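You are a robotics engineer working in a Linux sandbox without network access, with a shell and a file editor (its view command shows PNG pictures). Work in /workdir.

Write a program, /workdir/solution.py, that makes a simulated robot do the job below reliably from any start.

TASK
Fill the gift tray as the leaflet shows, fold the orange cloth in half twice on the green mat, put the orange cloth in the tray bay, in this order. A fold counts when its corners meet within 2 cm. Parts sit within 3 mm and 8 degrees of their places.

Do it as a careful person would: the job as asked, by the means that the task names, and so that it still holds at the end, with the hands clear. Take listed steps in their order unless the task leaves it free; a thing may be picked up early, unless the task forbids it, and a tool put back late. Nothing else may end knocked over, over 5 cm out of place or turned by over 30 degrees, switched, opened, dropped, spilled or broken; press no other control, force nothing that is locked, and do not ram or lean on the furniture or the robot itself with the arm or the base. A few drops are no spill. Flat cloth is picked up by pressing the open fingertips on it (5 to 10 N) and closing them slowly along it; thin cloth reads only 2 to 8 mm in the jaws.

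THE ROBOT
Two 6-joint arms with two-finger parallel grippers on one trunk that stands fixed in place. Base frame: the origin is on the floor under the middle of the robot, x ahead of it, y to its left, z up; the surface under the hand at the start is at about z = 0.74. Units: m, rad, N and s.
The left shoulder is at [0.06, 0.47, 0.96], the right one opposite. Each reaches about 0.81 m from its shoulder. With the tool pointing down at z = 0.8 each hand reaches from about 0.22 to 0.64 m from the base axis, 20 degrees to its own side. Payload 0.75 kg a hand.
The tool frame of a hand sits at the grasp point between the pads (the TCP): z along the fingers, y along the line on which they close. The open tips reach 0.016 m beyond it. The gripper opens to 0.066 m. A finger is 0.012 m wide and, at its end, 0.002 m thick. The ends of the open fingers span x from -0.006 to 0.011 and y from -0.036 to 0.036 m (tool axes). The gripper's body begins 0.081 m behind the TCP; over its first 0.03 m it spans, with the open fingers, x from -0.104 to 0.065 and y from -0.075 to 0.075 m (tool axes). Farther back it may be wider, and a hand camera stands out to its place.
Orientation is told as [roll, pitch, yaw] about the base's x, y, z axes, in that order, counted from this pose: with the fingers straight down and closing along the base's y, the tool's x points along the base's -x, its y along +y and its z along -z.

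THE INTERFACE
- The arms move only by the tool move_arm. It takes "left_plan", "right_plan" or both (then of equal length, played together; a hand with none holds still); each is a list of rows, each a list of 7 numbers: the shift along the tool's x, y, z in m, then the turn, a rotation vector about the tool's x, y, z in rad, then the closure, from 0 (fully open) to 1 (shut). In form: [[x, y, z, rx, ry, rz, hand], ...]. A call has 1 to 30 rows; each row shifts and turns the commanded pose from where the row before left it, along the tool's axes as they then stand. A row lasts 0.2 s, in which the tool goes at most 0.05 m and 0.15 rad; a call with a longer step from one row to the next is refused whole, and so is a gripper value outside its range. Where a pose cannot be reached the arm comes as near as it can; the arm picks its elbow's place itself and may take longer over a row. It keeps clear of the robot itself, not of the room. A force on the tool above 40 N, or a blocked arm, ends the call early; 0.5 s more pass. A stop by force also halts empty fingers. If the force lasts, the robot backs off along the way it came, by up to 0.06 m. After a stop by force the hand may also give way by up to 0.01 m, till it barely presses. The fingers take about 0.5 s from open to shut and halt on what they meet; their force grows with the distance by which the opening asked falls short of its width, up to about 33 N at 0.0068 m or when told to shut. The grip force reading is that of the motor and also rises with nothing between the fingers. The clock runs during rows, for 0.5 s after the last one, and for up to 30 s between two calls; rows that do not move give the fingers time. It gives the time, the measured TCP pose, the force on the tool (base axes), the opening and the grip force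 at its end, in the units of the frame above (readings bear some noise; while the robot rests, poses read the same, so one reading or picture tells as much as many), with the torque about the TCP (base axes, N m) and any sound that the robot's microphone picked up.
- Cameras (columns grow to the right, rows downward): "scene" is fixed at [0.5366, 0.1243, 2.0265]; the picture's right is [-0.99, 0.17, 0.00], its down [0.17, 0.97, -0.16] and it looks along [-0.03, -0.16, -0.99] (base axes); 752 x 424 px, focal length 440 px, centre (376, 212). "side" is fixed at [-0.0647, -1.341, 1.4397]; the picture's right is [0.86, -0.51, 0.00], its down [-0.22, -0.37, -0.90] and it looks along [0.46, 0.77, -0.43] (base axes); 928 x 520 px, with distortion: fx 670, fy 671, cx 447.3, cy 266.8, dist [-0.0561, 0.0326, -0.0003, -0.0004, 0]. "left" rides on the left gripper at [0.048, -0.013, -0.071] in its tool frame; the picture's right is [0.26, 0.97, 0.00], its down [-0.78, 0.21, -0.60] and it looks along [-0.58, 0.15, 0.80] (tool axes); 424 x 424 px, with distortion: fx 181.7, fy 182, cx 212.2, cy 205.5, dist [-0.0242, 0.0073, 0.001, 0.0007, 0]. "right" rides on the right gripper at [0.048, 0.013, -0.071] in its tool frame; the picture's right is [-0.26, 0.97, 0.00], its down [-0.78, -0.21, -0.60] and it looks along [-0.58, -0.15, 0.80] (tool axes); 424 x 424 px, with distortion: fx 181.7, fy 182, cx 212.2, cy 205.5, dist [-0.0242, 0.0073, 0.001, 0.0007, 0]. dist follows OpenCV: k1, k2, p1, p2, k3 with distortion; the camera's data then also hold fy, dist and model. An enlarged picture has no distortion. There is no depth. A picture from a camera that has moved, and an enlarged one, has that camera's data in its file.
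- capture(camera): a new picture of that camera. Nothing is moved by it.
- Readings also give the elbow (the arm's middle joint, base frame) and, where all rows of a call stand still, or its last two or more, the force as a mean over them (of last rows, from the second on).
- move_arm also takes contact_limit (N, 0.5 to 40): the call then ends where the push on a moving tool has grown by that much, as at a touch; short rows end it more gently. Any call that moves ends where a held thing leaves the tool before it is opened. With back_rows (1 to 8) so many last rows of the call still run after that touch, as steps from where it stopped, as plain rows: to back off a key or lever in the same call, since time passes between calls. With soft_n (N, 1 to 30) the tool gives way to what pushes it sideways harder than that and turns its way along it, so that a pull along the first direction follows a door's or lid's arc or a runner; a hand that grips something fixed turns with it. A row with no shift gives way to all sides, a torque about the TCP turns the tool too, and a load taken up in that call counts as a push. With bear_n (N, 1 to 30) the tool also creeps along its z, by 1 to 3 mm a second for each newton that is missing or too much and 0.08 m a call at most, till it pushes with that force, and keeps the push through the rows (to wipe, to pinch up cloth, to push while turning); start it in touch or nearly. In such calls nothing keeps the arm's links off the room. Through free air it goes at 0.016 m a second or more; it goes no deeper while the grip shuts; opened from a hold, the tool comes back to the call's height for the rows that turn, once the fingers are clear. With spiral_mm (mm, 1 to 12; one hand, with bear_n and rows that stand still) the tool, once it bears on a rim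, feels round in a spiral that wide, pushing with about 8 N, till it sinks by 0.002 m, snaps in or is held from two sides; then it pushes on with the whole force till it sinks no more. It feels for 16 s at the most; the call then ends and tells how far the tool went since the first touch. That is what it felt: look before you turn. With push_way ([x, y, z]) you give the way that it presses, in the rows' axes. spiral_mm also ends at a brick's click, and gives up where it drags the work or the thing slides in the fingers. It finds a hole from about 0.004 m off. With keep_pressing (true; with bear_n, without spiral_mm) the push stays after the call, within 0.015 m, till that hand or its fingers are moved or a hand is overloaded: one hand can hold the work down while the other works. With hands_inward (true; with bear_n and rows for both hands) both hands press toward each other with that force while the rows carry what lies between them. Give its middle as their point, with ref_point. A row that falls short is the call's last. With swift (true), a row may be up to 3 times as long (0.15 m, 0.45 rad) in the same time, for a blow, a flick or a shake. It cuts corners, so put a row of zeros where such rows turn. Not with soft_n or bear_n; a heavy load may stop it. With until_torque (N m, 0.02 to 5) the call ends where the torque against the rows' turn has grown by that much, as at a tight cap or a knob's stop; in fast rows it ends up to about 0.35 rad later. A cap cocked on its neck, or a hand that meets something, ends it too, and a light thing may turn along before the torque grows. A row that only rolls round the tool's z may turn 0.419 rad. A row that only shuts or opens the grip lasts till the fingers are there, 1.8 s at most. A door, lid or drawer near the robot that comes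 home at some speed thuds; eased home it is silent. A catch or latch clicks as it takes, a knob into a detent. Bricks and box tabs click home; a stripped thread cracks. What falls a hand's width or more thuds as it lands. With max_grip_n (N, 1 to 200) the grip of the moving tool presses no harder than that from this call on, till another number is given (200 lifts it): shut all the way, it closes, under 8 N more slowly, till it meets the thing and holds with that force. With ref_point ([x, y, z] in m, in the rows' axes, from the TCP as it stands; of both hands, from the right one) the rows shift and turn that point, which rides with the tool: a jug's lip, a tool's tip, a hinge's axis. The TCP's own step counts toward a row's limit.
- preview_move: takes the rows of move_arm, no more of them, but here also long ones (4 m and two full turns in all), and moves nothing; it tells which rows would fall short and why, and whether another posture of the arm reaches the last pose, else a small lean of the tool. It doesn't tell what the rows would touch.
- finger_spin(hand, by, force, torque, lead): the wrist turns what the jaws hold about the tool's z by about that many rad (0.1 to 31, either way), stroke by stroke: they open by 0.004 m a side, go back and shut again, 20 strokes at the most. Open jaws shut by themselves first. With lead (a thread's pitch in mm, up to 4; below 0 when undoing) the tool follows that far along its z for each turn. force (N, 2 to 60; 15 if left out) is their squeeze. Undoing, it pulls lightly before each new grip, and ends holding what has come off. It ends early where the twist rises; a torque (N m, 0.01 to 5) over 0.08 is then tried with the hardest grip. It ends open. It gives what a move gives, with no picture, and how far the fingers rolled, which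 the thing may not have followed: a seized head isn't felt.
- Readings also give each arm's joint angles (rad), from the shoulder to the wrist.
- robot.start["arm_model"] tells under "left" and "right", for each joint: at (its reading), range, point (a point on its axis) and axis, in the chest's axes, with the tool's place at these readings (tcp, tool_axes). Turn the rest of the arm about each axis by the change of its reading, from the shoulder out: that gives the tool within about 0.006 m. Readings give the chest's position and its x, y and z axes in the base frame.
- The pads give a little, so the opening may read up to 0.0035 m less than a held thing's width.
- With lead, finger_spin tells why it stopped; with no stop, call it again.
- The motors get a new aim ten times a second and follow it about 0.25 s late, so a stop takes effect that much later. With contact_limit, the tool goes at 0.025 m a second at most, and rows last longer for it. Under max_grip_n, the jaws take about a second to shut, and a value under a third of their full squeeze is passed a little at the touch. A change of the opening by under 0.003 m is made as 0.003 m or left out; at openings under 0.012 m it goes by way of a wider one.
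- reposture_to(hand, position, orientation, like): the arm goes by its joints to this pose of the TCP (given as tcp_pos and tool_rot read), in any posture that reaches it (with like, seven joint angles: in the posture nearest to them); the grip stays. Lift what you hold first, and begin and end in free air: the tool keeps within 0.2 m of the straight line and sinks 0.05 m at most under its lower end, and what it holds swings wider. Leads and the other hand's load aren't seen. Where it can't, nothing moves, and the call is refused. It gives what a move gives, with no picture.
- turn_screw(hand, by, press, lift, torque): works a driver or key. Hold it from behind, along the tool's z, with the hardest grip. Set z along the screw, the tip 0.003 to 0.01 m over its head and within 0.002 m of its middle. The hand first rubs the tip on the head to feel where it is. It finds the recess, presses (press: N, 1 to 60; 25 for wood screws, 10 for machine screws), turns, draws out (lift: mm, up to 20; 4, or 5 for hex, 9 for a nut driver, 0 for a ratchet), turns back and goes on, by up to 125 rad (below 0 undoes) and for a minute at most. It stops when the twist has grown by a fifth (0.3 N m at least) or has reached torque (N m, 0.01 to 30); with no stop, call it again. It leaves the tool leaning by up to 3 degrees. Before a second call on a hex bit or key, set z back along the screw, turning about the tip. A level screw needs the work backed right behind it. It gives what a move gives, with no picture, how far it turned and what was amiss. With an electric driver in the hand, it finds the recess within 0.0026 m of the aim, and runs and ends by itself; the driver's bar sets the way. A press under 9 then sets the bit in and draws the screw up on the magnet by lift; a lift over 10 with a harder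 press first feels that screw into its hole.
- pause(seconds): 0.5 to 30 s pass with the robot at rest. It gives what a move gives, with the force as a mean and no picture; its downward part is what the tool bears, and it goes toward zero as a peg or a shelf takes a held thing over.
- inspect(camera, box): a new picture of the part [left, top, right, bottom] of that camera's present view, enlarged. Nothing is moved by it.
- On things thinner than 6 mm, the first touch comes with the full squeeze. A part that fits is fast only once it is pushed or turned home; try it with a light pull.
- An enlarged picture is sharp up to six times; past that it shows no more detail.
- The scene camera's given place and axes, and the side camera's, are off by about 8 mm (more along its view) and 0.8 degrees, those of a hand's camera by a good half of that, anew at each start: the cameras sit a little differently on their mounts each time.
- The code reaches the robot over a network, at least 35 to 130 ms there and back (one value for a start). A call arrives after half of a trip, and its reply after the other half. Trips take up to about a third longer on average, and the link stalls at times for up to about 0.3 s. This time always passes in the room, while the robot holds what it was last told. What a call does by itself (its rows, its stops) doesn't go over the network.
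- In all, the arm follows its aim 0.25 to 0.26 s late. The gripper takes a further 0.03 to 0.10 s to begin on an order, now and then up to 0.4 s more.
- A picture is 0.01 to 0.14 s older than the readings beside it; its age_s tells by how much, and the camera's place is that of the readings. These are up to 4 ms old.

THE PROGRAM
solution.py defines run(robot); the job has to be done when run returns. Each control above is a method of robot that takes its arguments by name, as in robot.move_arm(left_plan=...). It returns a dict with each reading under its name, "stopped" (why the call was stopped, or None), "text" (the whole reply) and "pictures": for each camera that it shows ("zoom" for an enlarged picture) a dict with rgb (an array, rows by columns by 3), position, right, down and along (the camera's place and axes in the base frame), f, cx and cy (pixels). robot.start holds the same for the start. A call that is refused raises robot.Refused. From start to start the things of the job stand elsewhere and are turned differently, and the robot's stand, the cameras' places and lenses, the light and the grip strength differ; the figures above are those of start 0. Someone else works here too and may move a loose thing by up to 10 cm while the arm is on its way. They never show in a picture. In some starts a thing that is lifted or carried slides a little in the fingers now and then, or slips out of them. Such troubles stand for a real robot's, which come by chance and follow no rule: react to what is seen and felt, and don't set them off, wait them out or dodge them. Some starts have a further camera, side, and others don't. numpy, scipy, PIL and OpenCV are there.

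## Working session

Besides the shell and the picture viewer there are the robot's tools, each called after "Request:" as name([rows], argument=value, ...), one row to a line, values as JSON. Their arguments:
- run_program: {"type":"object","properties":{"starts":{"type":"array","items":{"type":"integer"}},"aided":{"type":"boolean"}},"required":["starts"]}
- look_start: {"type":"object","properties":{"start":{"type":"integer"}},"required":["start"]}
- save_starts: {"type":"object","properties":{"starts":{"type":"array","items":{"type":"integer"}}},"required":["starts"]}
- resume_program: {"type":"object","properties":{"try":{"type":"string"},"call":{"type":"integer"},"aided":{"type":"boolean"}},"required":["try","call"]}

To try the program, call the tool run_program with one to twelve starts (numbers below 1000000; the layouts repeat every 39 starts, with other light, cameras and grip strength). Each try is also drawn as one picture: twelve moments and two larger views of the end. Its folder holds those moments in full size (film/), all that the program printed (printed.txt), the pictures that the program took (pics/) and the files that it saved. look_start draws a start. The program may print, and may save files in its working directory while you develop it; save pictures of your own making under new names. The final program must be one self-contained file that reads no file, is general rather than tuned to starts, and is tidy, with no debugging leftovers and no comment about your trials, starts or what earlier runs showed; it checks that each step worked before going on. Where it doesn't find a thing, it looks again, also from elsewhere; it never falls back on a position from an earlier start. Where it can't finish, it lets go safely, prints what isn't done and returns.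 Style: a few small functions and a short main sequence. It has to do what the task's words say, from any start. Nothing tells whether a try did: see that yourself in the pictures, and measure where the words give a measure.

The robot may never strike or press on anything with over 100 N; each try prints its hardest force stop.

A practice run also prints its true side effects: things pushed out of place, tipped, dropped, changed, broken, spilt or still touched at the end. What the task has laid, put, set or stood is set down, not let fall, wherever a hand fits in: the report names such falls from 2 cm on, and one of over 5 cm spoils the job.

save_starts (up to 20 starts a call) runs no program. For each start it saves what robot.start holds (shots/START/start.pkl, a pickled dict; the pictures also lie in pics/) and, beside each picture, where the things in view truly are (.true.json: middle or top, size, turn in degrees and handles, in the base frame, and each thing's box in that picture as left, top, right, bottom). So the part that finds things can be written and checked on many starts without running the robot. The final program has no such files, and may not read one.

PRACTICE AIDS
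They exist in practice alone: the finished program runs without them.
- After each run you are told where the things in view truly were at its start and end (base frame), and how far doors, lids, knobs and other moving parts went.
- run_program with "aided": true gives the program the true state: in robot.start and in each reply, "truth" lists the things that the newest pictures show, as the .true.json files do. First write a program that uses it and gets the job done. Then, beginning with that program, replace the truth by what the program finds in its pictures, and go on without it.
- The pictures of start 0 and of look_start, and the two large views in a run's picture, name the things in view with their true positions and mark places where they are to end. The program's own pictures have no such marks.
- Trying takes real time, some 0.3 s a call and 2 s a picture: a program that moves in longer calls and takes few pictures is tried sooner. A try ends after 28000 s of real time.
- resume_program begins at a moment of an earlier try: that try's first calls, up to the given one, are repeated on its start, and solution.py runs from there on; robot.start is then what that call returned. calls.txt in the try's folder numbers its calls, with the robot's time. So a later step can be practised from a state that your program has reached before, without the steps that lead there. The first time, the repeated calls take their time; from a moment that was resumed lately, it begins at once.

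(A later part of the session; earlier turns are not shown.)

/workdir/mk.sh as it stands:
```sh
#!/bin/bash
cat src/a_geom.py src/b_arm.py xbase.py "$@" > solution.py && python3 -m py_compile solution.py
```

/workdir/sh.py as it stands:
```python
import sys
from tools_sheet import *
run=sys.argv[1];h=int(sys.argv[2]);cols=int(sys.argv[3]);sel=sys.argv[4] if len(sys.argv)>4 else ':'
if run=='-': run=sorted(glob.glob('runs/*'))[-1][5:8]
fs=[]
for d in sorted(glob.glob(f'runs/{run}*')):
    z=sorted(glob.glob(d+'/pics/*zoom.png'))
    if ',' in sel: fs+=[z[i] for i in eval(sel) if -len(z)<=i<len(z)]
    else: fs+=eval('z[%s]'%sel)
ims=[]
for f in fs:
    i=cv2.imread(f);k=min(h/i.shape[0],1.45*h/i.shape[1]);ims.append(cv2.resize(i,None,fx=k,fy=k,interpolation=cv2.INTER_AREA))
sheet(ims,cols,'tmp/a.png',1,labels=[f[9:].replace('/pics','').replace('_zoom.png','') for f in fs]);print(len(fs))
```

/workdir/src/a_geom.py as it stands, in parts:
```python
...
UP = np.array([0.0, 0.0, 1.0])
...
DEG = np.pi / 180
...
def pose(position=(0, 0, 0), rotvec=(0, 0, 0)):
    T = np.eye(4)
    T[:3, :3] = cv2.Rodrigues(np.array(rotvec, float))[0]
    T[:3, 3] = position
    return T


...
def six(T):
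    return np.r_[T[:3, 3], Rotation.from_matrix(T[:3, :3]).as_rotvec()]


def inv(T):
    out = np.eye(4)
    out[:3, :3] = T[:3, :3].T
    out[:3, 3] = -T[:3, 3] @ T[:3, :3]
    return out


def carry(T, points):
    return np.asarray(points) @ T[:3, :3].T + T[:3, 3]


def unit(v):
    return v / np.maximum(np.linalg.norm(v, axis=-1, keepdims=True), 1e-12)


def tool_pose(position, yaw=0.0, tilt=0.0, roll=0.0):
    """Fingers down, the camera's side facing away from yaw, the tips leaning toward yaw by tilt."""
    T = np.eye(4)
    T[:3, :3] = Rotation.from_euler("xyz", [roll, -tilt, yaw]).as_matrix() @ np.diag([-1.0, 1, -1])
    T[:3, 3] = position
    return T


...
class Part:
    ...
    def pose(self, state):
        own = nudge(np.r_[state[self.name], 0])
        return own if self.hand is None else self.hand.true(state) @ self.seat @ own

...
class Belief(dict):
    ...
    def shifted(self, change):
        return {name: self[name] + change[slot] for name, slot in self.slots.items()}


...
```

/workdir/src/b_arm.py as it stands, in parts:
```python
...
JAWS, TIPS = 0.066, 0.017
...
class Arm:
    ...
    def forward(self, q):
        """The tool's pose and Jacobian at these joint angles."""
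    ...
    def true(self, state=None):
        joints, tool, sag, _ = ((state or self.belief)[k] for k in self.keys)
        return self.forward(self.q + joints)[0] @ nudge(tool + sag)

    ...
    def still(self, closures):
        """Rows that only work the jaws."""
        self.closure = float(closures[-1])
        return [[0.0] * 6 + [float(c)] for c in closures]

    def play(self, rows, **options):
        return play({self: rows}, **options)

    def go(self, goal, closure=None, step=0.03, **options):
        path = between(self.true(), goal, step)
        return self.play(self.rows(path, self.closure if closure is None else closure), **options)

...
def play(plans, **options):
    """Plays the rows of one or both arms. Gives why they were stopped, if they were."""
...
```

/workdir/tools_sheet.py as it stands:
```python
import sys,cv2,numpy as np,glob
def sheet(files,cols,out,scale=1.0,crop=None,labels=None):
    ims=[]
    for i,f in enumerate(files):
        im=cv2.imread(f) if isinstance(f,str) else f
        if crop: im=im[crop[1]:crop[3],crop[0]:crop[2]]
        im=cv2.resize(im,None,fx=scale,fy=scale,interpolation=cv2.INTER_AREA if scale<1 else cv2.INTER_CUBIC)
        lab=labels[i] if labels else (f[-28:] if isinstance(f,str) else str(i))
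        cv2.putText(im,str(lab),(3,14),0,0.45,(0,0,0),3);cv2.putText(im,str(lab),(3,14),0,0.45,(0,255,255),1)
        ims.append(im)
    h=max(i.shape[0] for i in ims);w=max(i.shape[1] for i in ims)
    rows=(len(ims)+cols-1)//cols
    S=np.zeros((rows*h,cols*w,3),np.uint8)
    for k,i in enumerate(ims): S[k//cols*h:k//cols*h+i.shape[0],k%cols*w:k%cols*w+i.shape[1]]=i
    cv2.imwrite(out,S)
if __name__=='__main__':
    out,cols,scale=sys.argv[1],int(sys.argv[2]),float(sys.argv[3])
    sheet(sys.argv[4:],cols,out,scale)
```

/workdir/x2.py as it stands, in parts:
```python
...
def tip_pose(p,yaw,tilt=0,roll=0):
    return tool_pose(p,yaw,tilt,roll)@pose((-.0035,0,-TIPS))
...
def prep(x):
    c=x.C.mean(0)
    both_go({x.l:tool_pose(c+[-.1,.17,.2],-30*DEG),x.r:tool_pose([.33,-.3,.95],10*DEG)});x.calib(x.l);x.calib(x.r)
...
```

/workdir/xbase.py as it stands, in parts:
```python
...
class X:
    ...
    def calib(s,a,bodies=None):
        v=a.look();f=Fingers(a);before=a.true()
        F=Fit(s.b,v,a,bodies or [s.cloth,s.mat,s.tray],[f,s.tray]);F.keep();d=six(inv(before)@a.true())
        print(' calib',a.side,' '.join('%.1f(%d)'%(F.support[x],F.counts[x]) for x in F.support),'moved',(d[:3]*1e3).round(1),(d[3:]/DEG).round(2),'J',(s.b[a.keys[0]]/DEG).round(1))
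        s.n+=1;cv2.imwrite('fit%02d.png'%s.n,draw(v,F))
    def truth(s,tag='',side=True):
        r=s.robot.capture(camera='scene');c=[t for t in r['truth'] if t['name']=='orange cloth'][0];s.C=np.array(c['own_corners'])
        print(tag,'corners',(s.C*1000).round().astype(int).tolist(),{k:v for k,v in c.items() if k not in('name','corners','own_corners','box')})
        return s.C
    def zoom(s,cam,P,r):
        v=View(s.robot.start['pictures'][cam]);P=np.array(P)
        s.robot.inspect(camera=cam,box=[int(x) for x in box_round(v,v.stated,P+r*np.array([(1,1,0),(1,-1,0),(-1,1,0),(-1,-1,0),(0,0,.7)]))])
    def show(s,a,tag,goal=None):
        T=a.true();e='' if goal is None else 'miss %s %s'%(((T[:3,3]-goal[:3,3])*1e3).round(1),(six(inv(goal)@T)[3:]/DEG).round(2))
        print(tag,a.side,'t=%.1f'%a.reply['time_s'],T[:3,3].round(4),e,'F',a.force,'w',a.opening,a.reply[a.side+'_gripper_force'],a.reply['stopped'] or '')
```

Request:
run_program(starts=[30,20,2], aided=true)

```text
start 30: the program ran to its end; ended at 15 s after 13 calls; force stops 0; side effects: gift cloth is still touched; picture: runs/011_start30/film.png
truly, at the start (base frame, m): incense stand middle [0.526, -0.207, 0.757], turned -169.0 degrees; blue powder jar middle [0.605, -0.418, 0.765], turned 145.0 degrees; brass bell middle [0.572, -0.301, 0.779], turned 139.0 degrees; green powder jar middle [0.358, -0.265, 0.765], turned -14.0 degrees; brass candlestick middle [0.279, -0.298, 0.763], turned -128.0 degrees; white candle middle [0.461, -0.225, 0.765], turned -2.0 degrees; stubby incense stick middle [0.427, -0.302, 0.758], turned 3.0 degrees; orange cloth middle [0.439, 0.009, 0.742], its own corners [[0.257, 0.16, 0.74], [0.282, -0.168, 0.74], [0.621, -0.144, 0.74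], [0.596, 0.185, 0.74]], 100% lying open; green mat top [0.547, -0.18, 0.74], turned -90.0 degrees; tray bay top [0.365, -0.485, 0.745], turned -90.0 degrees; red-lined gift tray middle [0.396, -0.485, 0.752], turned -90.0 degrees; leaflet middle [0.768, -0.468, 0.873], turned -82.0 degrees
truly, at the end (base frame, m): incense stand middle [0.526, -0.207, 0.757], turned -169.0 degrees; blue powder jar middle [0.605, -0.418, 0.765], turned 145.0 degrees; brass bell middle [0.572, -0.301, 0.779], turned 139.0 degrees; green powder jar middle [0.358, -0.265, 0.765], turned -14.0 degrees; brass candlestick middle [0.279, -0.298, 0.763], turned -128.0 degrees; white candle middle [0.461, -0.225, 0.765], turned -2.0 degrees; stubby incense stick middle [0.427, -0.302, 0.758], turned 3.0 degrees; orange cloth middle [0.424, 0.007, 0.741], its own corners [[0.265, 0.157, 0.74], [0.3, -0.161, 0.74], [0.603, -0.151, 0.74], [0.579, 0.188, 0.74]], 99% lying open; green mat top [0.547, -0.18, 0.74], turned -90.0 degrees; tray bay top [0.365, -0.485, 0.745], turned -90.0 degrees; red-lined gift tray middle [0.396, -0.485, 0.752], turned -90.0 degrees
 calib left 1.0(216) 1.0(133) 0.0(0) moved [0.3 1.2 1.4] [-0.27  0.51  0.64] J [-0.1  0.2 -0.1 -0.1  0.3 -0.6]
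 calib right 1.0(97) 0.7(60) 0.8(271) moved [-0.4 -2.3  1. ] [ 1.27 -0.41 -1.7 ] J [ 0.3  0.1  0.1 -1.4 -0.1 -0.8]
VARIANT (0.028, 0.008)
start corners [[257, 160, 740], [282, -168, 740], [621, -144, 740], [596, 185, 740]] {'centre': [0.439, 0.009, 0.742], 'top_z': 0.757, 'lies_open': 1.0}
 calib left 1.0(190) 0.9(58) 0.7(212) moved [-0.9  0.5 -0.4] [ 0.26 -0.03 -0.22] J [-0.1  0.3 -0.3  0.1  0.7 -0.6]
 calib right 1.0(196) 1.0(110) 0.0(0) moved [-0.4 -1.2  0.3] [ 0.11 -0.04  0.05] J [ 0.4  0.1  0.  -1.3 -0.1 -0.8]
touch left t=9.9 [0.2679 0.1437 0.759 ] miss [-0.3  0.8  1.6] [-0.09  0.35 -0.02] F [ 1.  -0.1  3.4] w 0.036 0.1 
touch right t=9.9 [ 0.2916 -0.1491  0.7593] miss [1.  0.3 2. ] [ 0.37 -0.14 -0.33] F [1.  1.4 3.9] w 0.036 0.1 
bear left t=11.4 [0.2686 0.1424 0.7578] miss [ 0.4 -0.4  0.4] [-0.42  0.07 -0.19] F [-1.7  3.7 13.8] w 0.0357 0.0 
bear right t=11.4 [ 0.2926 -0.1479  0.7569] miss [ 1.9  1.5 -0.4] [ 0.68 -0.43 -0.  ] F [-3.2 -6.1 16.5] w 0.0357 0.1 
shut left t=15.0 [0.2707 0.1424 0.7581] miss [ 2.4 -0.5  0.7] [-0.49 -0.28 -0.02] F [-0.9  3.9  8.9] w 0.0 25.8 
shut right t=15.0 [ 0.2949 -0.1466  0.7572] miss [ 4.2  2.9 -0.1] [ 1.16 -0.65  0.11] F [-1.5 -4.  10.1] w 0.0 25.8

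start 20: the program ran to its end; ended at 15 s after 13 calls; force stops 0; side effects: gift cloth is still touched; picture: runs/011_start20/film.png
truly, at the start (base frame, m): incense stand middle [0.441, -0.216, 0.757], turned 123.0 degrees; blue powder jar middle [0.556, -0.294, 0.765], turned 106.0 degrees; brass bell middle [0.447, -0.288, 0.779], turned -110.0 degrees; green powder jar middle [0.585, -0.22, 0.765], turned -39.0 degrees; brass candlestick middle [0.362, -0.216, 0.763], turned 79.0 degrees; white candle middle [0.36, -0.303, 0.765], turned -97.0 degrees; stubby incense stick middle [0.3, -0.198, 0.758], turned -62.0 degrees; orange cloth middle [0.436, 0.045, 0.742], its own corners [[0.227, 0.156, 0.74], [0.318, -0.161, 0.74], [0.645, -0.068, 0.74], [0.554, 0.25, 0.74]], 100% lying open; green mat top [0.547, -0.18, 0.74], turned -90.0 degrees; tray bay top [0.365, -0.485, 0.745], turned -90.0 degrees; red-lined gift tray middle [0.396, -0.485, 0.752], turned -90.0 degrees
truly, at the end (base frame, m): incense stand middle [0.441, -0.216, 0.757], turned 123.0 degrees; blue powder jar middle [0.556, -0.294, 0.765], turned 106.0 degrees; brass bell middle [0.447, -0.288, 0.779], turned -110.0 degrees; green powder jar middle [0.585, -0.22, 0.765], turned -39.0 degrees; brass candlestick middle [0.362, -0.216, 0.763], turned 79.0 degrees; white candle middle [0.36, -0.303, 0.765], turned -97.0 degrees; stubby incense stick middle [0.3, -0.198, 0.758], turned -62.0 degrees; orange cloth middle [0.428, 0.037, 0.741], its own corners [[0.225, 0.163, 0.74], [0.334, -0.151, 0.741], [0.63, -0.092, 0.74], [0.556, 0.24, 0.74]], 100% lying open; green mat top [0.547, -0.18, 0.74], turned -90.0 degrees; tray bay top [0.365, -0.485, 0.745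], turned -90.0 degrees; red-lined gift tray middle [0.396, -0.485, 0.752], turned -90.0 degrees
 calib left 1.0(215) 0.9(146) 0.0(0) moved [0.1 0.2 1.8] [-1.05  0.05  4.9 ] J [ 0.5  0.2  0.1 -1.1 -0.1 -3.8]
 calib right 1.0(76) 0.6(79) 0.8(254) moved [ 0.3  2.4 -0.5] [-1.23 -0.66  5.41] J [-0.2 -0.4  0.4  1.  -0.9  4.6]
VARIANT (0.038, 0.008)
start corners [[227, 156, 740], [318, -161, 740], [645, -68, 740], [554, 250, 740]] {'centre': [0.436, 0.045, 0.742], 'top_z': 0.757, 'lies_open': 1.0}
 calib left 1.0(202) 0.8(90) 0.6(176) moved [-0.3  2.9 -0. ] [-0.09 -0.09 -0.3 ] J [ 0.2  0.3 -0.2 -0.6  0.  -4.3]
 calib right 1.0(203) 1.0(75) 0.0(0) moved [-3.8  0.5  0.6] [ 0.18  0.19 -0.26] J [ 0.3 -0.6  0.5  0.8 -1.   5.1]
touch left t=9.9 [0.2462 0.1416 0.7652] miss [-0.1 -1.3  7.8] [0.08 0.27 0.45] F [ 0.8 -1.9  3.6] w 0.046 0.0 
touch right t=9.9 [ 0.3285 -0.139   0.7595] miss [1.  0.6 2.1] [ 0.19 -0.06  0.12] F [2.1 1.8 4.5] w 0.0458 0.1 
bear left t=11.3 [0.246  0.1413 0.7614] miss [-0.4 -1.6  4.1] [0.3  0.03 0.74] F [-1.   2.4 12.9] w 0.046 0.0 
bear right t=11.3 [ 0.3295 -0.1387  0.759 ] miss [2.  1.  1.7] [ 0.48 -0.25  0.19] F [-3.7 -4.  12.7] w 0.0454 0.0 
shut left t=14.7 [0.2461 0.1423 0.7618] miss [-0.3 -0.6  4.4] [0.08 0.2  0.18] F [ 0.1  0.2 10.7] w 0.0 18.9 
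shut right t=14.7 [ 0.3318 -0.1381  0.7594] miss [4.3 1.6 2. ] [ 0.7  -0.61  0.31] F [-1.7 -0.6 10.6] w 0.0018 22.1

start 2: the program ran to its end; ended at 15 s after 13 calls; force stops 0; side effects: gift cloth is still touched; picture: runs/011_start2/film.png
truly, at the start (base frame, m): incense stand middle [0.601, -0.203, 0.757], turned -21.0 degrees; blue powder jar middle [0.372, -0.249, 0.765], turned -67.0 degrees; brass bell middle [0.476, -0.261, 0.779], turned 106.0 degrees; green powder jar middle [0.256, -0.228, 0.765], turned 7.0 degrees; brass candlestick middle [0.311, -0.165, 0.763], turned -98.0 degrees; white candle middle [0.548, -0.214, 0.765], turned -125.0 degrees; stubby incense stick middle [0.307, -0.244, 0.758], turned 132.0 degrees; orange cloth middle [0.407, 0.073, 0.742], its own corners [[0.226, 0.225, 0.74], [0.249, -0.104, 0.74], [0.588, -0.081, 0.74], [0.565, 0.249, 0.74]], 100% lying open; green mat top [0.547, -0.13, 0.74], turned -90.0 degrees; tray bay top [0.365, -0.435, 0.745], turned -90.0 degrees; red-lined gift tray middle [0.396, -0.435, 0.752], turned -90.0 degrees
truly, at the end (base frame, m): incense stand middle [0.601, -0.203, 0.757], turned -21.0 degrees; blue powder jar middle [0.372, -0.249, 0.765], turned -67.0 degrees; brass bell middle [0.476, -0.261, 0.779], turned 106.0 degrees; green powder jar middle [0.256, -0.228, 0.765], turned 7.0 degrees; brass candlestick middle [0.311, -0.165, 0.763], turned -98.0 degrees; white candle middle [0.548, -0.214, 0.765], turned -125.0 degrees; stubby incense stick middle [0.307, -0.244, 0.758], turned 132.0 degrees; orange cloth middle [0.404, 0.071, 0.741], its own corners [[0.226, 0.227, 0.74], [0.262, -0.098, 0.74], [0.58, -0.091, 0.74], [0.565, 0.248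, 0.74]], 100% lying open; green mat top [0.547, -0.13, 0.74], turned -90.0 degrees; tray bay top [0.365, -0.435, 0.745], turned -90.0 degrees; red-lined gift tray middle [0.396, -0.435, 0.752], turned -90.0 degrees
 calib left 1.0(217) 0.9(165) 0.0(0) moved [ 0.4 -5.5  0.1] [ 1.83 -0.82 -0.12] J [ 0.  -0.4  0.4  1.7 -1.1 -0.5]
 calib right 1.0(80) 0.6(92) 0.7(298) moved [ 3.2  5.1 -0.7] [-3.72  0.38  4.09] J [-1.  -0.6  0.6  3.7 -0.9  1.7]
VARIANT (0.02, 0.008)
start corners [[226, 225, 740], [249, -104, 740], [588, -81, 740], [565, 249, 740]] {'centre': [0.407, 0.073, 0.742], 'top_z': 0.757, 'lies_open': 1.0}
 calib left 1.0(146) 0.9(53) 0.7(146) moved [0.4 0.5 0.3] [-0.09 -0.29 -0.11] J [-0.1 -0.5  0.5  2.  -1.  -0.9]
 calib right 1.0(191) 1.0(80) 0.0(0) moved [2.  2.2 0.1] [ 0.23 -0.14  0.04] J [-1.  -0.7  1.1  3.6 -1.3  1.6]
touch left t=9.9 [0.232  0.2083 0.7682] miss [-1.2  0.7 10.8] [0.07 0.25 0.36] F [-1.3  0.   3.1] w 0.028 0.0 
touch right t=9.9 [ 0.2532 -0.0861  0.7665] miss [-0.5 -0.4  9.1] [ 0.07  0.21 -0.12] F [-1.6 -3.1  3.6] w 0.028 0.1 
bear left t=11.3 [0.2316 0.2088 0.7633] miss [-1.6  1.3  6. ] [0.2  0.39 0.35] F [-1.3  5.2 16.6] w 0.028 0.0 
bear right t=11.3 [ 0.2549 -0.0835  0.759 ] miss [1.2 2.2 1.6] [ 0.43 -0.04  0.14] F [-3.9 -7.1 11.1] w 0.0276 0.0 
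shut left t=14.3 [0.2316 0.2089 0.7635] miss [-1.6  1.4  6.1] [0.26 0.39 0.06] F [-1.   2.8 10.4] w 0.0 26.3 
shut right t=14.3 [ 0.2585 -0.0814  0.759 ] miss [4.8 4.4 1.6] [ 0.61 -0.4   0.26] F [-0.6 -4.4  9.8] w 0.0 25.9
```

```bash
cd /workdir && python3 sh.py - 380 2
```

```text
6
```

View /workdir/tmp/a.png

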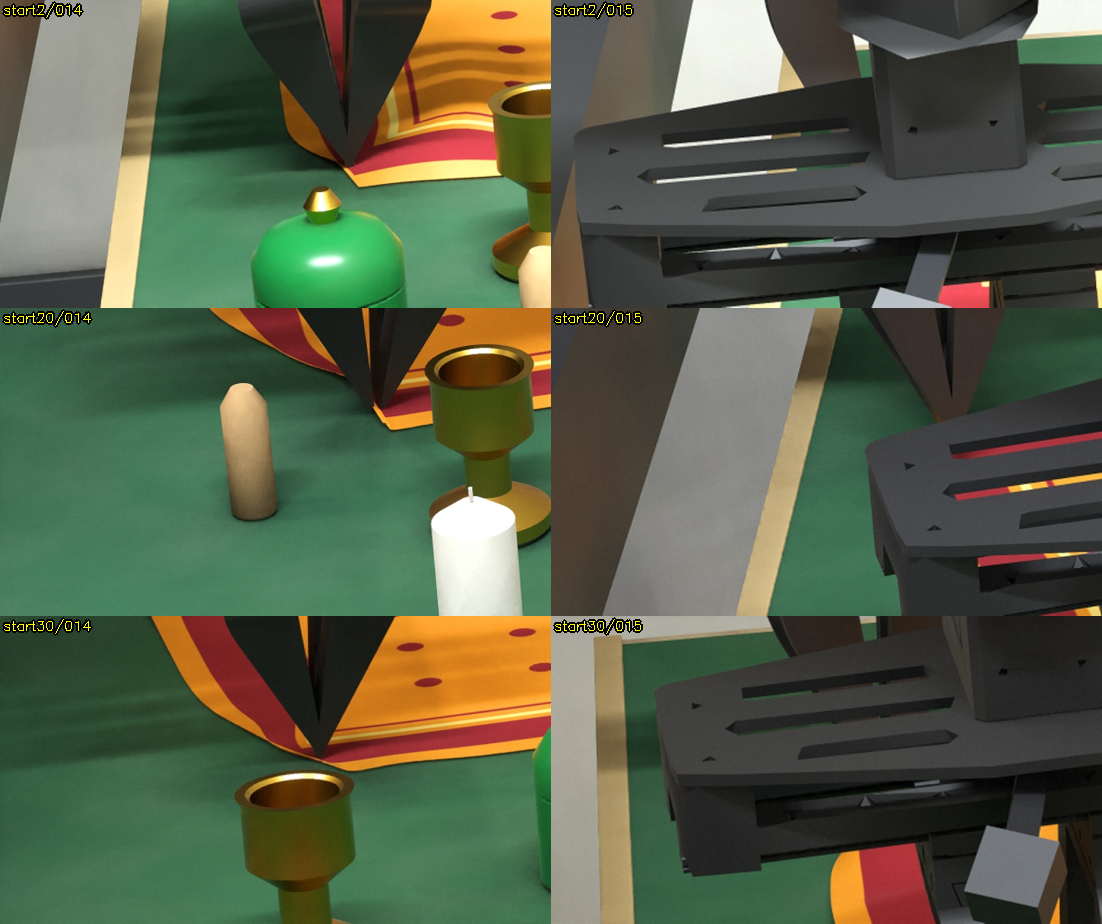

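```bash
cd /workdir && cat runs/011_start2/calls.txt | cut -c1-260 | tail -8; cat > x3r.py <<'EOF'
def preview(a,goal):
    row=[*map(float,six(inv(a.forward(a.aim)[0])@goal)),0.0]
    return a.robot.preview_move(**{a.side+'_plan':[row]})['text']
def trial(x,a,P,inward,yaw,bite,out,roll=0,tilt=0,f=7,film=True):
    op=bite+out;g0=1-op/JAWS;G=tip_pose(P+inward*(bite-op/2),yaw,tilt)
    sgn=np.sign(G[:3,1]@inward);G=G@pose((0,0,TIPS))@pose(rotvec=(-sgn*roll,0,0))@pose((0,0,-TIPS))
    print('TRIAL',a.side,bite,out,roll/DEG,'inner-outer height',((carry(G,[0,sgn*op/2,TIPS])-carry(G,[0,-sgn*op/2,TIPS]))[2]*1e3).round(1))
    a.go(shifted(G,UP*.06),g0);a.go(shifted(G,UP*.012),step=.015);a.go(shifted(G,UP*.002),step=.004);x.show(a,'touch',G)
    a.play(a.still([g0]*4),bear_n=f);x.show(a,'bear',G)
    for seg in np.split(np.linspace(g0,1,10)[1:],3):
        a.play(a.still(seg),bear_n=f);x.zoom('side',P+inward*.02,.045)
    x.show(a,'shut',G)
    a.go(shifted(a.true(),UP*.04+inward*.02));x.zoom('side',P+inward*.02+UP*.01,.045);x.truth('lifted');x.show(a,'lifted')
    a.go(shifted(G,UP*.01-inward*.02));a.play(a.still([.5,0]));a.go(shifted(a.true(),UP*.12))
def run(robot):
    x=X(robot);prep(x);l,r=x.l,x.r
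    if x.id==30:
        for a,s in((l,1),(r,-1)):
            for px in(.26,.23,.2,.17):
                for z in (.74,.78): print(a.side,px,z,preview(a,tip_pose([px,s*.15,z],-s*90*DEG,10*DEG))[:200])
    l.go(tool_pose([.25,.45,1.0]))
    V={30:[(.058,.008,0),(.058,.008,1.5)],15:[(.04,.008,2),(.064,.002-.0,-0)],21:[(.03,.008,3),(.068,-.002,0)]}[x.id]
    for k,(bite,out,roll) in enumerate(V):
        C=x.truth('start');u=unit(C[2]-C[1]);v=np.cross(UP,u);yaw=np.arctan2(u[1],u[0])
        r.go(tool_pose(C[1]+u*.1+UP*.13,yaw+90*DEG));x.calib(r,[x.mat,x.tray]+[x.cloth]*(k==0))
        if k==0: trial(x,r,C[1]+v*.018,u,yaw+90*DEG,bite,out,roll*DEG)
        else: trial(x,r,C[2]-u*.018,v,yaw,bite,out,roll*DEG,20*DEG)
EOF
./mk.sh x2.py x3r.py
```

```text
6 7.3 s capture
7 7.5 s capture
8 9.1 s move_arm
9 9.9 s move_arm
10 11.3 s move_arm
11 14.3 s move_arm
12 14.4 s inspect
13 14.5 s inspect
```

Request:
run_program(starts=[30,15,21], aided=true)

```text
start 30: the program ran to its end; ended at 50 s after 58 calls; force stops 0; side effects: none; picture: runs/012_start30/film.png
truly, at the start (base frame, m): incense stand middle [0.526, -0.207, 0.757], turned -169.0 degrees; blue powder jar middle [0.605, -0.418, 0.765], turned 145.0 degrees; brass bell middle [0.572, -0.301, 0.779], turned 139.0 degrees; green powder jar middle [0.358, -0.265, 0.765], turned -14.0 degrees; brass candlestick middle [0.279, -0.298, 0.763], turned -128.0 degrees; white candle middle [0.461, -0.225, 0.765], turned -2.0 degrees; stubby incense stick middle [0.427, -0.302, 0.758], turned 3.0 degrees; orange cloth middle [0.439, 0.009, 0.742], its own corners [[0.257, 0.16, 0.74], [0.282, -0.168, 0.74], [0.621, -0.144, 0.74], [0.596, 0.185, 0.74]], 100% lying open; green mat top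 [0.547, -0.18, 0.74], turned -90.0 degrees; tray bay top [0.365, -0.485, 0.745], turned -90.0 degrees; red-lined gift tray middle [0.396, -0.485, 0.752], turned -90.0 degrees; leaflet middle [0.768, -0.468, 0.873], turned -82.0 degrees
truly, at the end (base frame, m): incense stand middle [0.53, -0.242, 0.757], turned 134.0 degrees; blue powder jar middle [0.605, -0.418, 0.765], turned 145.0 degrees; brass bell middle [0.572, -0.301, 0.779], turned 139.0 degrees; green powder jar middle [0.358, -0.265, 0.765], turned -14.0 degrees; brass candlestick middle [0.279, -0.298, 0.763], turned -128.0 degrees; white candle middle [0.461, -0.225, 0.765], turned -2.0 degrees; stubby incense stick middle [0.427, -0.302, 0.758], turned 3.0 degrees; orange cloth middle [0.41, -0.009, 0.741], its own corners [[0.252, 0.17, 0.74], [0.28, -0.16, 0.75], [0.561, -0.192, 0.74], [0.591, 0.146, 0.74]], 98% lying open; green mat top [0.547, -0.18, 0.74], turned -90.0 degrees; tray bay top [0.365, -0.485, 0.745], turned -90.0 degrees; floor fan vanes middle [0.447, 0.684, 0.99], turned to 0.0 degrees (shut 0.0, open 180.0); red-lined gift tray middle [0.396, -0.485, 0.752], turned -90.0 degrees; leaflet middle [0.768, -0.468, 0.873], turned -82.0 degrees
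truly, parts that move: floor fan vanes turns from 0 (shut) to 180 (open) degrees: 0 at the start, 0 to 0 on the way, 0 at the end
ht hand would fall short: row 1 (row 1: the arm would meet the robot's body; short by 0.068 m and 0.349 rad; no clear posture reaches the last pose from here)
right 0.2 0.78 right hand would fall short: row 1 (row 1: the arm would meet the robot's body; short by 0.043 m and 0.244 rad; no clear posture reaches the last pose from here)
right 0.17 0.74 right hand would fall short: row 1 (row 1: the arm would meet the robot's body; short by 0.097 m and 0.471 rad; no clear posture reaches the last pose from here)
right 0.17 0.78 right hand would fall short: row 1 (row 1: the arm would meet the robot's body; short by 0.073 m and 0.384 rad; no clear posture reaches the last pose from here)
start corners [[257, 160, 740], [282, -168, 740], [621, -144, 740], [596, 185, 740]] {'centre': [0.439, 0.009, 0.742], 'top_z': 0.757, 'lies_open': 1.0}
 calib right 1.0(116) 0.0(0) 1.0(240) moved [-0.8 -1.   0.3] [ 0.04 -0.08  0.1 ] J [ 0.4  0.1  0.  -1.3 -0.1 -0.7]
TRIAL right 0.058 0.008 0.0 inner-outer height 0.0
touch right t=16.4 [ 0.3069 -0.1451  0.7596] miss [ 1.5 -0.4  2.6] [0.41 0.01 0.1 ] F [ 0.1 -0.7  3.1] w 0.066 0.1 
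bear right t=17.8 [ 0.308  -0.1439  0.7554] miss [ 2.5  0.9 -1.6] [ 0.82 -0.34  0.61] F [-3.1 -5.6 16.3] w 0.0654 0.1 
shut right t=23.8 [ 0.311  -0.1431  0.7556] miss [ 5.6  1.7 -1.4] [ 1.33 -0.61 -0.02] F [-0.4 -2.9  8.7] w 0.0018 32.5 
lifted corners [[254, 163, 743], [325, -159, 775], [591, -176, 740], [594, 164, 740]] {'centre': [0.426, -0.004, 0.743], 'top_z': 0.783, 'lies_open': 0.95}
lifted right t=25.0 [ 0.3249 -0.145   0.7841]  F [ 0.3  0.8 -5.8] w 0.0018 33.0 
start corners [[252, 170, 740], [280, -160, 750], [561, -192, 740], [591, 146, 740]] {'centre': [0.41, -0.009, 0.741], 'top_z': 0.757, 'lies_open': 0.98}
 calib right 1.0(109) 0.0(0) moved [-0.1 -0.6  0.2] [-0.1  -0.01  0.08] J [ 0.4  0.2 -0.1 -1.2 -0.  -0.7]
TRIAL right 0.058 0.008 1.5 inner-outer height 1.6
touch right t=38.5 [ 0.5506 -0.1617  0.7756] miss [ 7.2  3.6 17.8] [-1.23 -1.75 -1.1 ] F [-1.4 -2.2 21.2] w 0.0654 0.0 
bear right t=39.9 [ 0.5492 -0.1625  0.7753] miss [ 5.8  2.8 17.5] [-1.16 -1.57 -1.2 ] F [10.7  6.  11.1] w 0.0651 0.0 
shut right t=44.4 [ 0.5331 -0.1627  0.7593] miss [-10.3   2.6   1.5] [0.02 1.16 0.8 ] F [1.5 1.2 2.6] w 0.0 26.2 
lifted corners [[252, 170, 740], [280, -160, 750], [561, -192, 740], [591, 146, 740]] {'centre': [0.41, -0.009, 0.741], 'top_z': 0.757, 'lies_open': 0.98}
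lifted right t=45.6 [ 0.5306 -0.1454  0.7851]  F [ 0.9  1.3 -4.8] w 0.0 25.7

start 15: the program ran to its end; ended at 57 s after 43 calls; force stops 0; side effects: none; picture: runs/012_start15/film.png
truly, at the start (base frame, m): incense stand middle [0.546, -0.187, 0.757], turned 12.0 degrees; blue powder jar middle [0.389, -0.192, 0.765], turned -138.0 degrees; brass bell middle [0.647, -0.26, 0.779], turned -146.0 degrees; green powder jar middle [0.542, -0.258, 0.765], turned -66.0 degrees; brass candlestick middle [0.369, -0.274, 0.763], turned 18.0 degrees; white candle middle [0.29, -0.215, 0.765], turned 85.0 degrees; stubby incense stick middle [0.472, -0.289, 0.758], turned -131.0 degrees; orange cloth middle [0.448, 0.077, 0.742], its own corners [[0.265, 0.227, 0.74], [0.292, -0.102, 0.74], [0.631, -0.074, 0.74], [0.603, 0.255, 0.74]], 100% lying open; green mat top [0.597, -0.13, 0.74], turned -90.0 degrees; tray bay top [0.415, -0.435, 0.745], turned -90.0 degrees; red-lined gift tray middle [0.446, -0.435, 0.752], turned -90.0 degrees
truly, at the end (base frame, m): incense stand middle [0.546, -0.187, 0.757], turned 12.0 degrees; blue powder jar middle [0.389, -0.192, 0.765], turned -138.0 degrees; brass bell middle [0.647, -0.26, 0.779], turned -146.0 degrees; green powder jar middle [0.542, -0.258, 0.765], turned -66.0 degrees; brass candlestick middle [0.369, -0.274, 0.763], turned 18.0 degrees; white candle middle [0.29, -0.215, 0.765], turned 85.0 degrees; stubby incense stick middle [0.472, -0.289, 0.758], turned -131.0 degrees; orange cloth middle [0.444, 0.071, 0.741], its own corners [[0.264, 0.23, 0.74], [0.307, -0.101, 0.744], [0.623, -0.088, 0.74], [0.603, 0.25, 0.74]], 100% lying open; green mat top [0.597, -0.13, 0.74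], turned -90.0 degrees; tray bay top [0.415, -0.435, 0.745], turned -90.0 degrees; leaflet middle [0.832, -0.195, 0.873], turned -93.0 degrees; floor fan vanes middle [0.497, 0.735, 0.99], turned to 0.0 degrees (shut 0.0, open 180.0); red-lined gift tray middle [0.446, -0.435, 0.752], turned -90.0 degrees
truly, parts that move: floor fan vanes turns from 0 (shut) to 180 (open) degrees: 0 at the start, 0 to 0 on the way, 0 at the end
 calib left 1.0(224) 0.8(191) 0.0(0) moved [2.  0.8 1.1] [2.17 1.66 0.18] J [-1.1  0.4 -0.2  2.2  1.1 -2. ]
 calib right 1.0(49) 0.8(181) 0.8(329) moved [-1.4 -2.6 -0.1] [ 2.12 -0.25 -2.01] J [ 0.6  0.3 -0.3 -2.1  0.5 -0.6]
start corners [[265, 227, 740], [292, -102, 740], [631, -74, 740], [603, 255, 740]] {'centre': [0.448, 0.077, 0.742], 'top_z': 0.757, 'lies_open': 1.0}
 calib right 1.0(109) 0.0(0) 1.0(241) moved [ 0.4 -1.6  0.9] [-0.29 -0.15  0.04] J [ 0.5  0.6 -0.6 -1.9  0.7 -0.7]
TRIAL right 0.04 0.008 2.0 inner-outer height 1.7
touch right t=13.4 [ 0.3069 -0.0808  0.7591] miss [ 1.3 -1.5  2.1] [ 0.61  0.21 -0.22] F [1.3 0.9 2.9] w 0.048 0.2 
bear right t=14.8 [ 0.3069 -0.081   0.7563] miss [ 1.3 -1.7 -0.6] [ 0.59  0.2  -0.51] F [-2.7 -3.4 15. ] w 0.0485 0.8 
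shut right t=24.6 [ 0.3087 -0.0793  0.7561] miss [ 3.1 -0.  -0.9] [ 1.06  0.08 -0.62] F [-1.4 -2.3 10. ] w 0.0031 2.7 
lifted corners [[264, 230, 740], [307, -101, 744], [623, -88, 740], [603, 250, 740]] {'centre': [0.444, 0.071, 0.741], 'top_z': 0.753, 'lies_open': 1.0}
lifted right t=26.3 [ 0.3236 -0.0825  0.7814]  F [-0.3 -1.   0.2] w 0.0 18.8 stopped in row 2 (right hand): the held thing left the tool; the commanded pose is now the measured one
start corners [[264, 230, 740], [307, -101, 744], [623, -88, 740], [603, 250, 740]] {'centre': [0.444, 0.071, 0.741], 'top_z': 0.753, 'lies_open': 1.0}
 calib right 1.0(127) 0.0(0) moved [ 0.  -0.4  0.1] [-0.13 -0.05  0.08] J [ 0.5  0.6 -0.7 -1.8  0.8 -0.7]
TRIAL right 0.064 0.002 0.0 inner-outer height 0.0
touch right t=46.2 [ 0.5869 -0.067   0.852 ] miss [-14.3  -9.1  94.6] [-5.9  -6.13  1.65] F [-13.1 -11.8  -0.6] w 0.066 0.0 
bear right t=47.5 [ 0.592  -0.0644  0.8413] miss [-9.2 -6.5 83.9] [-5.94 -6.12  1.56] F [-15.3 -12.6   0.8] w 0.066 0.0 
shut right t=51.4 [ 0.5956 -0.0618  0.8337] miss [-5.6 -4.  76.3] [-6.04 -6.12  1.57] F [-16.1 -13.5   0. ] w 0.0 17.8 
lifted corners [[264, 230, 740], [307, -101, 744], [623, -88, 740], [603, 250, 740]] {'centre': [0.444, 0.071, 0.741], 'top_z': 0.753, 'lies_open': 1.0}
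lifted right t=52.4 [ 0.588  -0.0451  0.8638]  F [-7.4 -7.5  1.7] w 0.0 17.4

start 21: the program ran to its end; ended at 55 s after 42 calls; force stops 2, the hardest at 40 N; side effects: none; picture: runs/012_start21/film.png
truly, at the start (base frame, m): incense stand middle [0.586, -0.159, 0.757], turned -109.0 degrees; blue powder jar middle [0.254, -0.215, 0.765], turned -44.0 degrees; brass bell middle [0.452, -0.237, 0.779], turned -36.0 degrees; green powder jar middle [0.527, -0.233, 0.765], turned 28.0 degrees; brass candlestick middle [0.275, -0.154, 0.763], turned 95.0 degrees; white candle middle [0.37, -0.26, 0.765], turned -4.0 degrees; stubby incense stick middle [0.513, -0.284, 0.758], turned -85.0 degrees; orange cloth middle [0.483, 0.07, 0.742], its own corners [[0.296, 0.215, 0.74], [0.332, -0.113, 0.74], [0.67, -0.077, 0.74], [0.634, 0.252, 0.74]], 100% lying open; green mat top [0.547, -0.13, 0.74], turned -90.0 degrees; tray bay top [0.365, -0.435, 0.745], turned -90.0 degrees; red-lined gift tray middle [0.396, -0.435, 0.752], turned -90.0 degrees
truly, at the end (base frame, m): incense stand middle [0.586, -0.159, 0.757], turned -109.0 degrees; blue powder jar middle [0.254, -0.215, 0.765], turned -44.0 degrees; brass bell middle [0.452, -0.237, 0.779], turned -36.0 degrees; green powder jar middle [0.527, -0.233, 0.765], turned 28.0 degrees; brass candlestick middle [0.275, -0.154, 0.763], turned 95.0 degrees; white candle middle [0.37, -0.26, 0.765], turned -4.0 degrees; stubby incense stick middle [0.513, -0.284, 0.758], turned -85.0 degrees; orange cloth middle [0.464, 0.056, 0.741], its own corners [[0.289, 0.22, 0.74], [0.318, -0.112, 0.74], [0.637, -0.109, 0.74], [0.629, 0.231, 0.74]], 100% lying open; green mat top [0.547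, -0.13, 0.74], turned -90.0 degrees; tray bay top [0.365, -0.435, 0.745], turned -90.0 degrees; leaflet middle [0.755, -0.335, 0.873], turned -84.0 degrees; floor fan vanes middle [0.447, 0.734, 0.99], turned to 0.0 degrees (shut 0.0, open 180.0); red-lined gift tray middle [0.396, -0.435, 0.752], turned -90.0 degrees
truly, parts that move: floor fan vanes turns from 0 (shut) to 180 (open) degrees: 0 at the start, 0 to 0 on the way, 0 at the end
 calib left 1.0(216) 0.9(94) 0.0(0) moved [-1.3 -1.8  0.6] [-1.76 -1.64  1.76] J [ 1.  -0.3  0.5 -1.9 -1.5 -0. ]
 calib right 1.0(46) 0.4(79) 0.8(326) moved [ 1.1 -3.3 -0.3] [0.25 2.56 0.19] J [-0.7  0.7 -0.8  0.6  2.2 -0.7]
start corners [[296, 215, 740], [332, -113, 740], [670, -77, 740], [634, 252, 740]] {'centre': [0.483, 0.07, 0.742], 'top_z': 0.758, 'lies_open': 1.0}
 calib right 1.0(68) 0.0(0) 1.0(253) moved [ 0.3 -1.2 -2.4] [-0.45 -0.43 -0.02] J [-1.1  0.5 -1.   1.1  2.8 -1.2]
TRIAL right 0.03 0.008 3.0 inner-outer height 2.0
touch right t=13.8 [ 0.3372 -0.0897  0.7579] miss [-2.6  0.8  0.9] [-0.14 -0.01 -0.22] F [-4.6 -7.5  3.6] w 0.038 0.1 
bear right t=15.2 [ 0.3379 -0.089   0.7555] miss [-1.9  1.5 -1.5] [-0.2  -0.03 -0.39] F [ -8.1 -12.3  14.5] w 0.0388 2.1 
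shut right t=25.3 [ 0.3421 -0.0848  0.7558] miss [ 2.4  5.7 -1.2] [ 0.43 -0.94 -0.31] F [-2.  -3.  10.6] w 0.0015 9.2 
lifted corners [[295, 217, 740], [360, -108, 766], [659, -92, 740], [633, 247, 740]] {'centre': [0.479, 0.064, 0.742], 'top_z': 0.769, 'lies_open': 0.99}
lifted right t=26.4 [ 0.3571 -0.0864  0.7806]  F [ 0.8 -0.1 -5.9] w 0.0015 9.6 
start corners [[289, 220, 740], [318, -112, 740], [637, -109, 740], [629, 231, 740]] {'centre': [0.464, 0.056, 0.741], 'top_z': 0.751, 'lies_open': 1.0}
 calib right 1.0(62) 0.0(0) moved [-0.1 -0.3 -0.1] [-0.19 -0.06  0.12] J [-1.1  0.6 -1.1  1.2  2.9 -1.2]
TRIAL right 0.068 -0.002 0.0 inner-outer height 0.0
touch right t=43.0 [ 0.6182 -0.0725  0.8723] miss [  2.1   1.7 115.2] [-6.04 -7.89  2.14] F [-13.2 -10.8   0.3] w 0.0657 0.1 
bear right t=44.4 [ 0.6263 -0.0693  0.9057] miss [ 10.2   4.9 148.5] [ -8.02 -10.57   2.85] F [-19.2 -15.6  12. ] w 0.0657 0.1 
shut right t=49.0 [ 0.6232 -0.0715  0.8832] miss [  7.1   2.7 126.1] [-6.9  -8.74  2.42] F [-13.4 -11.6   3.8] w 0.0 22.8 
lifted corners [[289, 220, 740], [318, -112, 740], [637, -109, 740], [629, 231, 740]] {'centre': [0.464, 0.056, 0.741], 'top_z': 0.751, 'lies_open': 1.0}
lifted right t=50.4 [ 0.5926 -0.0745  0.8207]  F [ 2.1  2.  -5.1] w 0.0 0.1 stopped in row 2 (right hand): the force on the tool passed its limit at 40 N (the readings are from after the stop); the commanded pose is now the measured one
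```

```bash
cd /workdir && python3 sh.py - 300 4 0:4; grep "hand" runs/012_start30/printed.txt | cut -c1-170 | head -16
```

```text
12
left 0.23 0.74 left hand would fall short: row 1 (row 1: the arm would meet the robot's body; short by 0.017 m and 0.087 rad; no clear posture reaches the last pose from 
left 0.23 0.78 left hand would fall short: row 1 (row 1: the arm would meet the robot's body; short by 0.004 m and 0.017 rad; no clear posture reaches the last pose from 
left 0.2 0.74 left hand would fall short: row 1 (row 1: the arm would meet the robot's body; short by 0.057 m and 0.262 rad; no clear posture reaches the last pose from h
left 0.2 0.78 left hand would fall short: row 1 (row 1: the arm would meet the robot's body; short by 0.035 m and 0.192 rad; no clear posture reaches the last pose from h
left 0.17 0.74 left hand would fall short: row 1 (row 1: the arm would meet the robot's body; short by 0.084 m and 0.349 rad; no clear posture reaches the last pose from 
left 0.17 0.78 left hand would fall short: row 1 (row 1: the arm would meet the robot's body; short by 0.062 m and 0.297 rad; no clear posture reaches the last pose from 
right 0.23 0.74 right hand would fall short: row 1 (row 1: the arm would meet the robot's body; short by 0.015 m and 0.087 rad; no clear posture reaches the last pose fro
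right 0.23 0.78 right hand would fall short: row 1 (row 1: the arm would meet the robot's body; short by 0.004 m and 0.017 rad; no clear posture reaches the last pose fro
right 0.2 0.74 right hand would fall short: row 1 (row 1: the arm would meet the robot's body; short by 0.068 m and 0.349 rad; no clear posture reaches the last pose from
right 0.2 0.78 right hand would fall short: row 1 (row 1: the arm would meet the robot's body; short by 0.043 m and 0.244 rad; no clear posture reaches the last pose from
right 0.17 0.74 right hand would fall short: row 1 (row 1: the arm would meet the robot's body; short by 0.097 m and 0.471 rad; no clear posture reaches the last pose fro
right 0.17 0.78 right hand would fall short: row 1 (row 1: the arm would meet the robot's body; short by 0.073 m and 0.384 rad; no clear posture reaches the last pose fro
```

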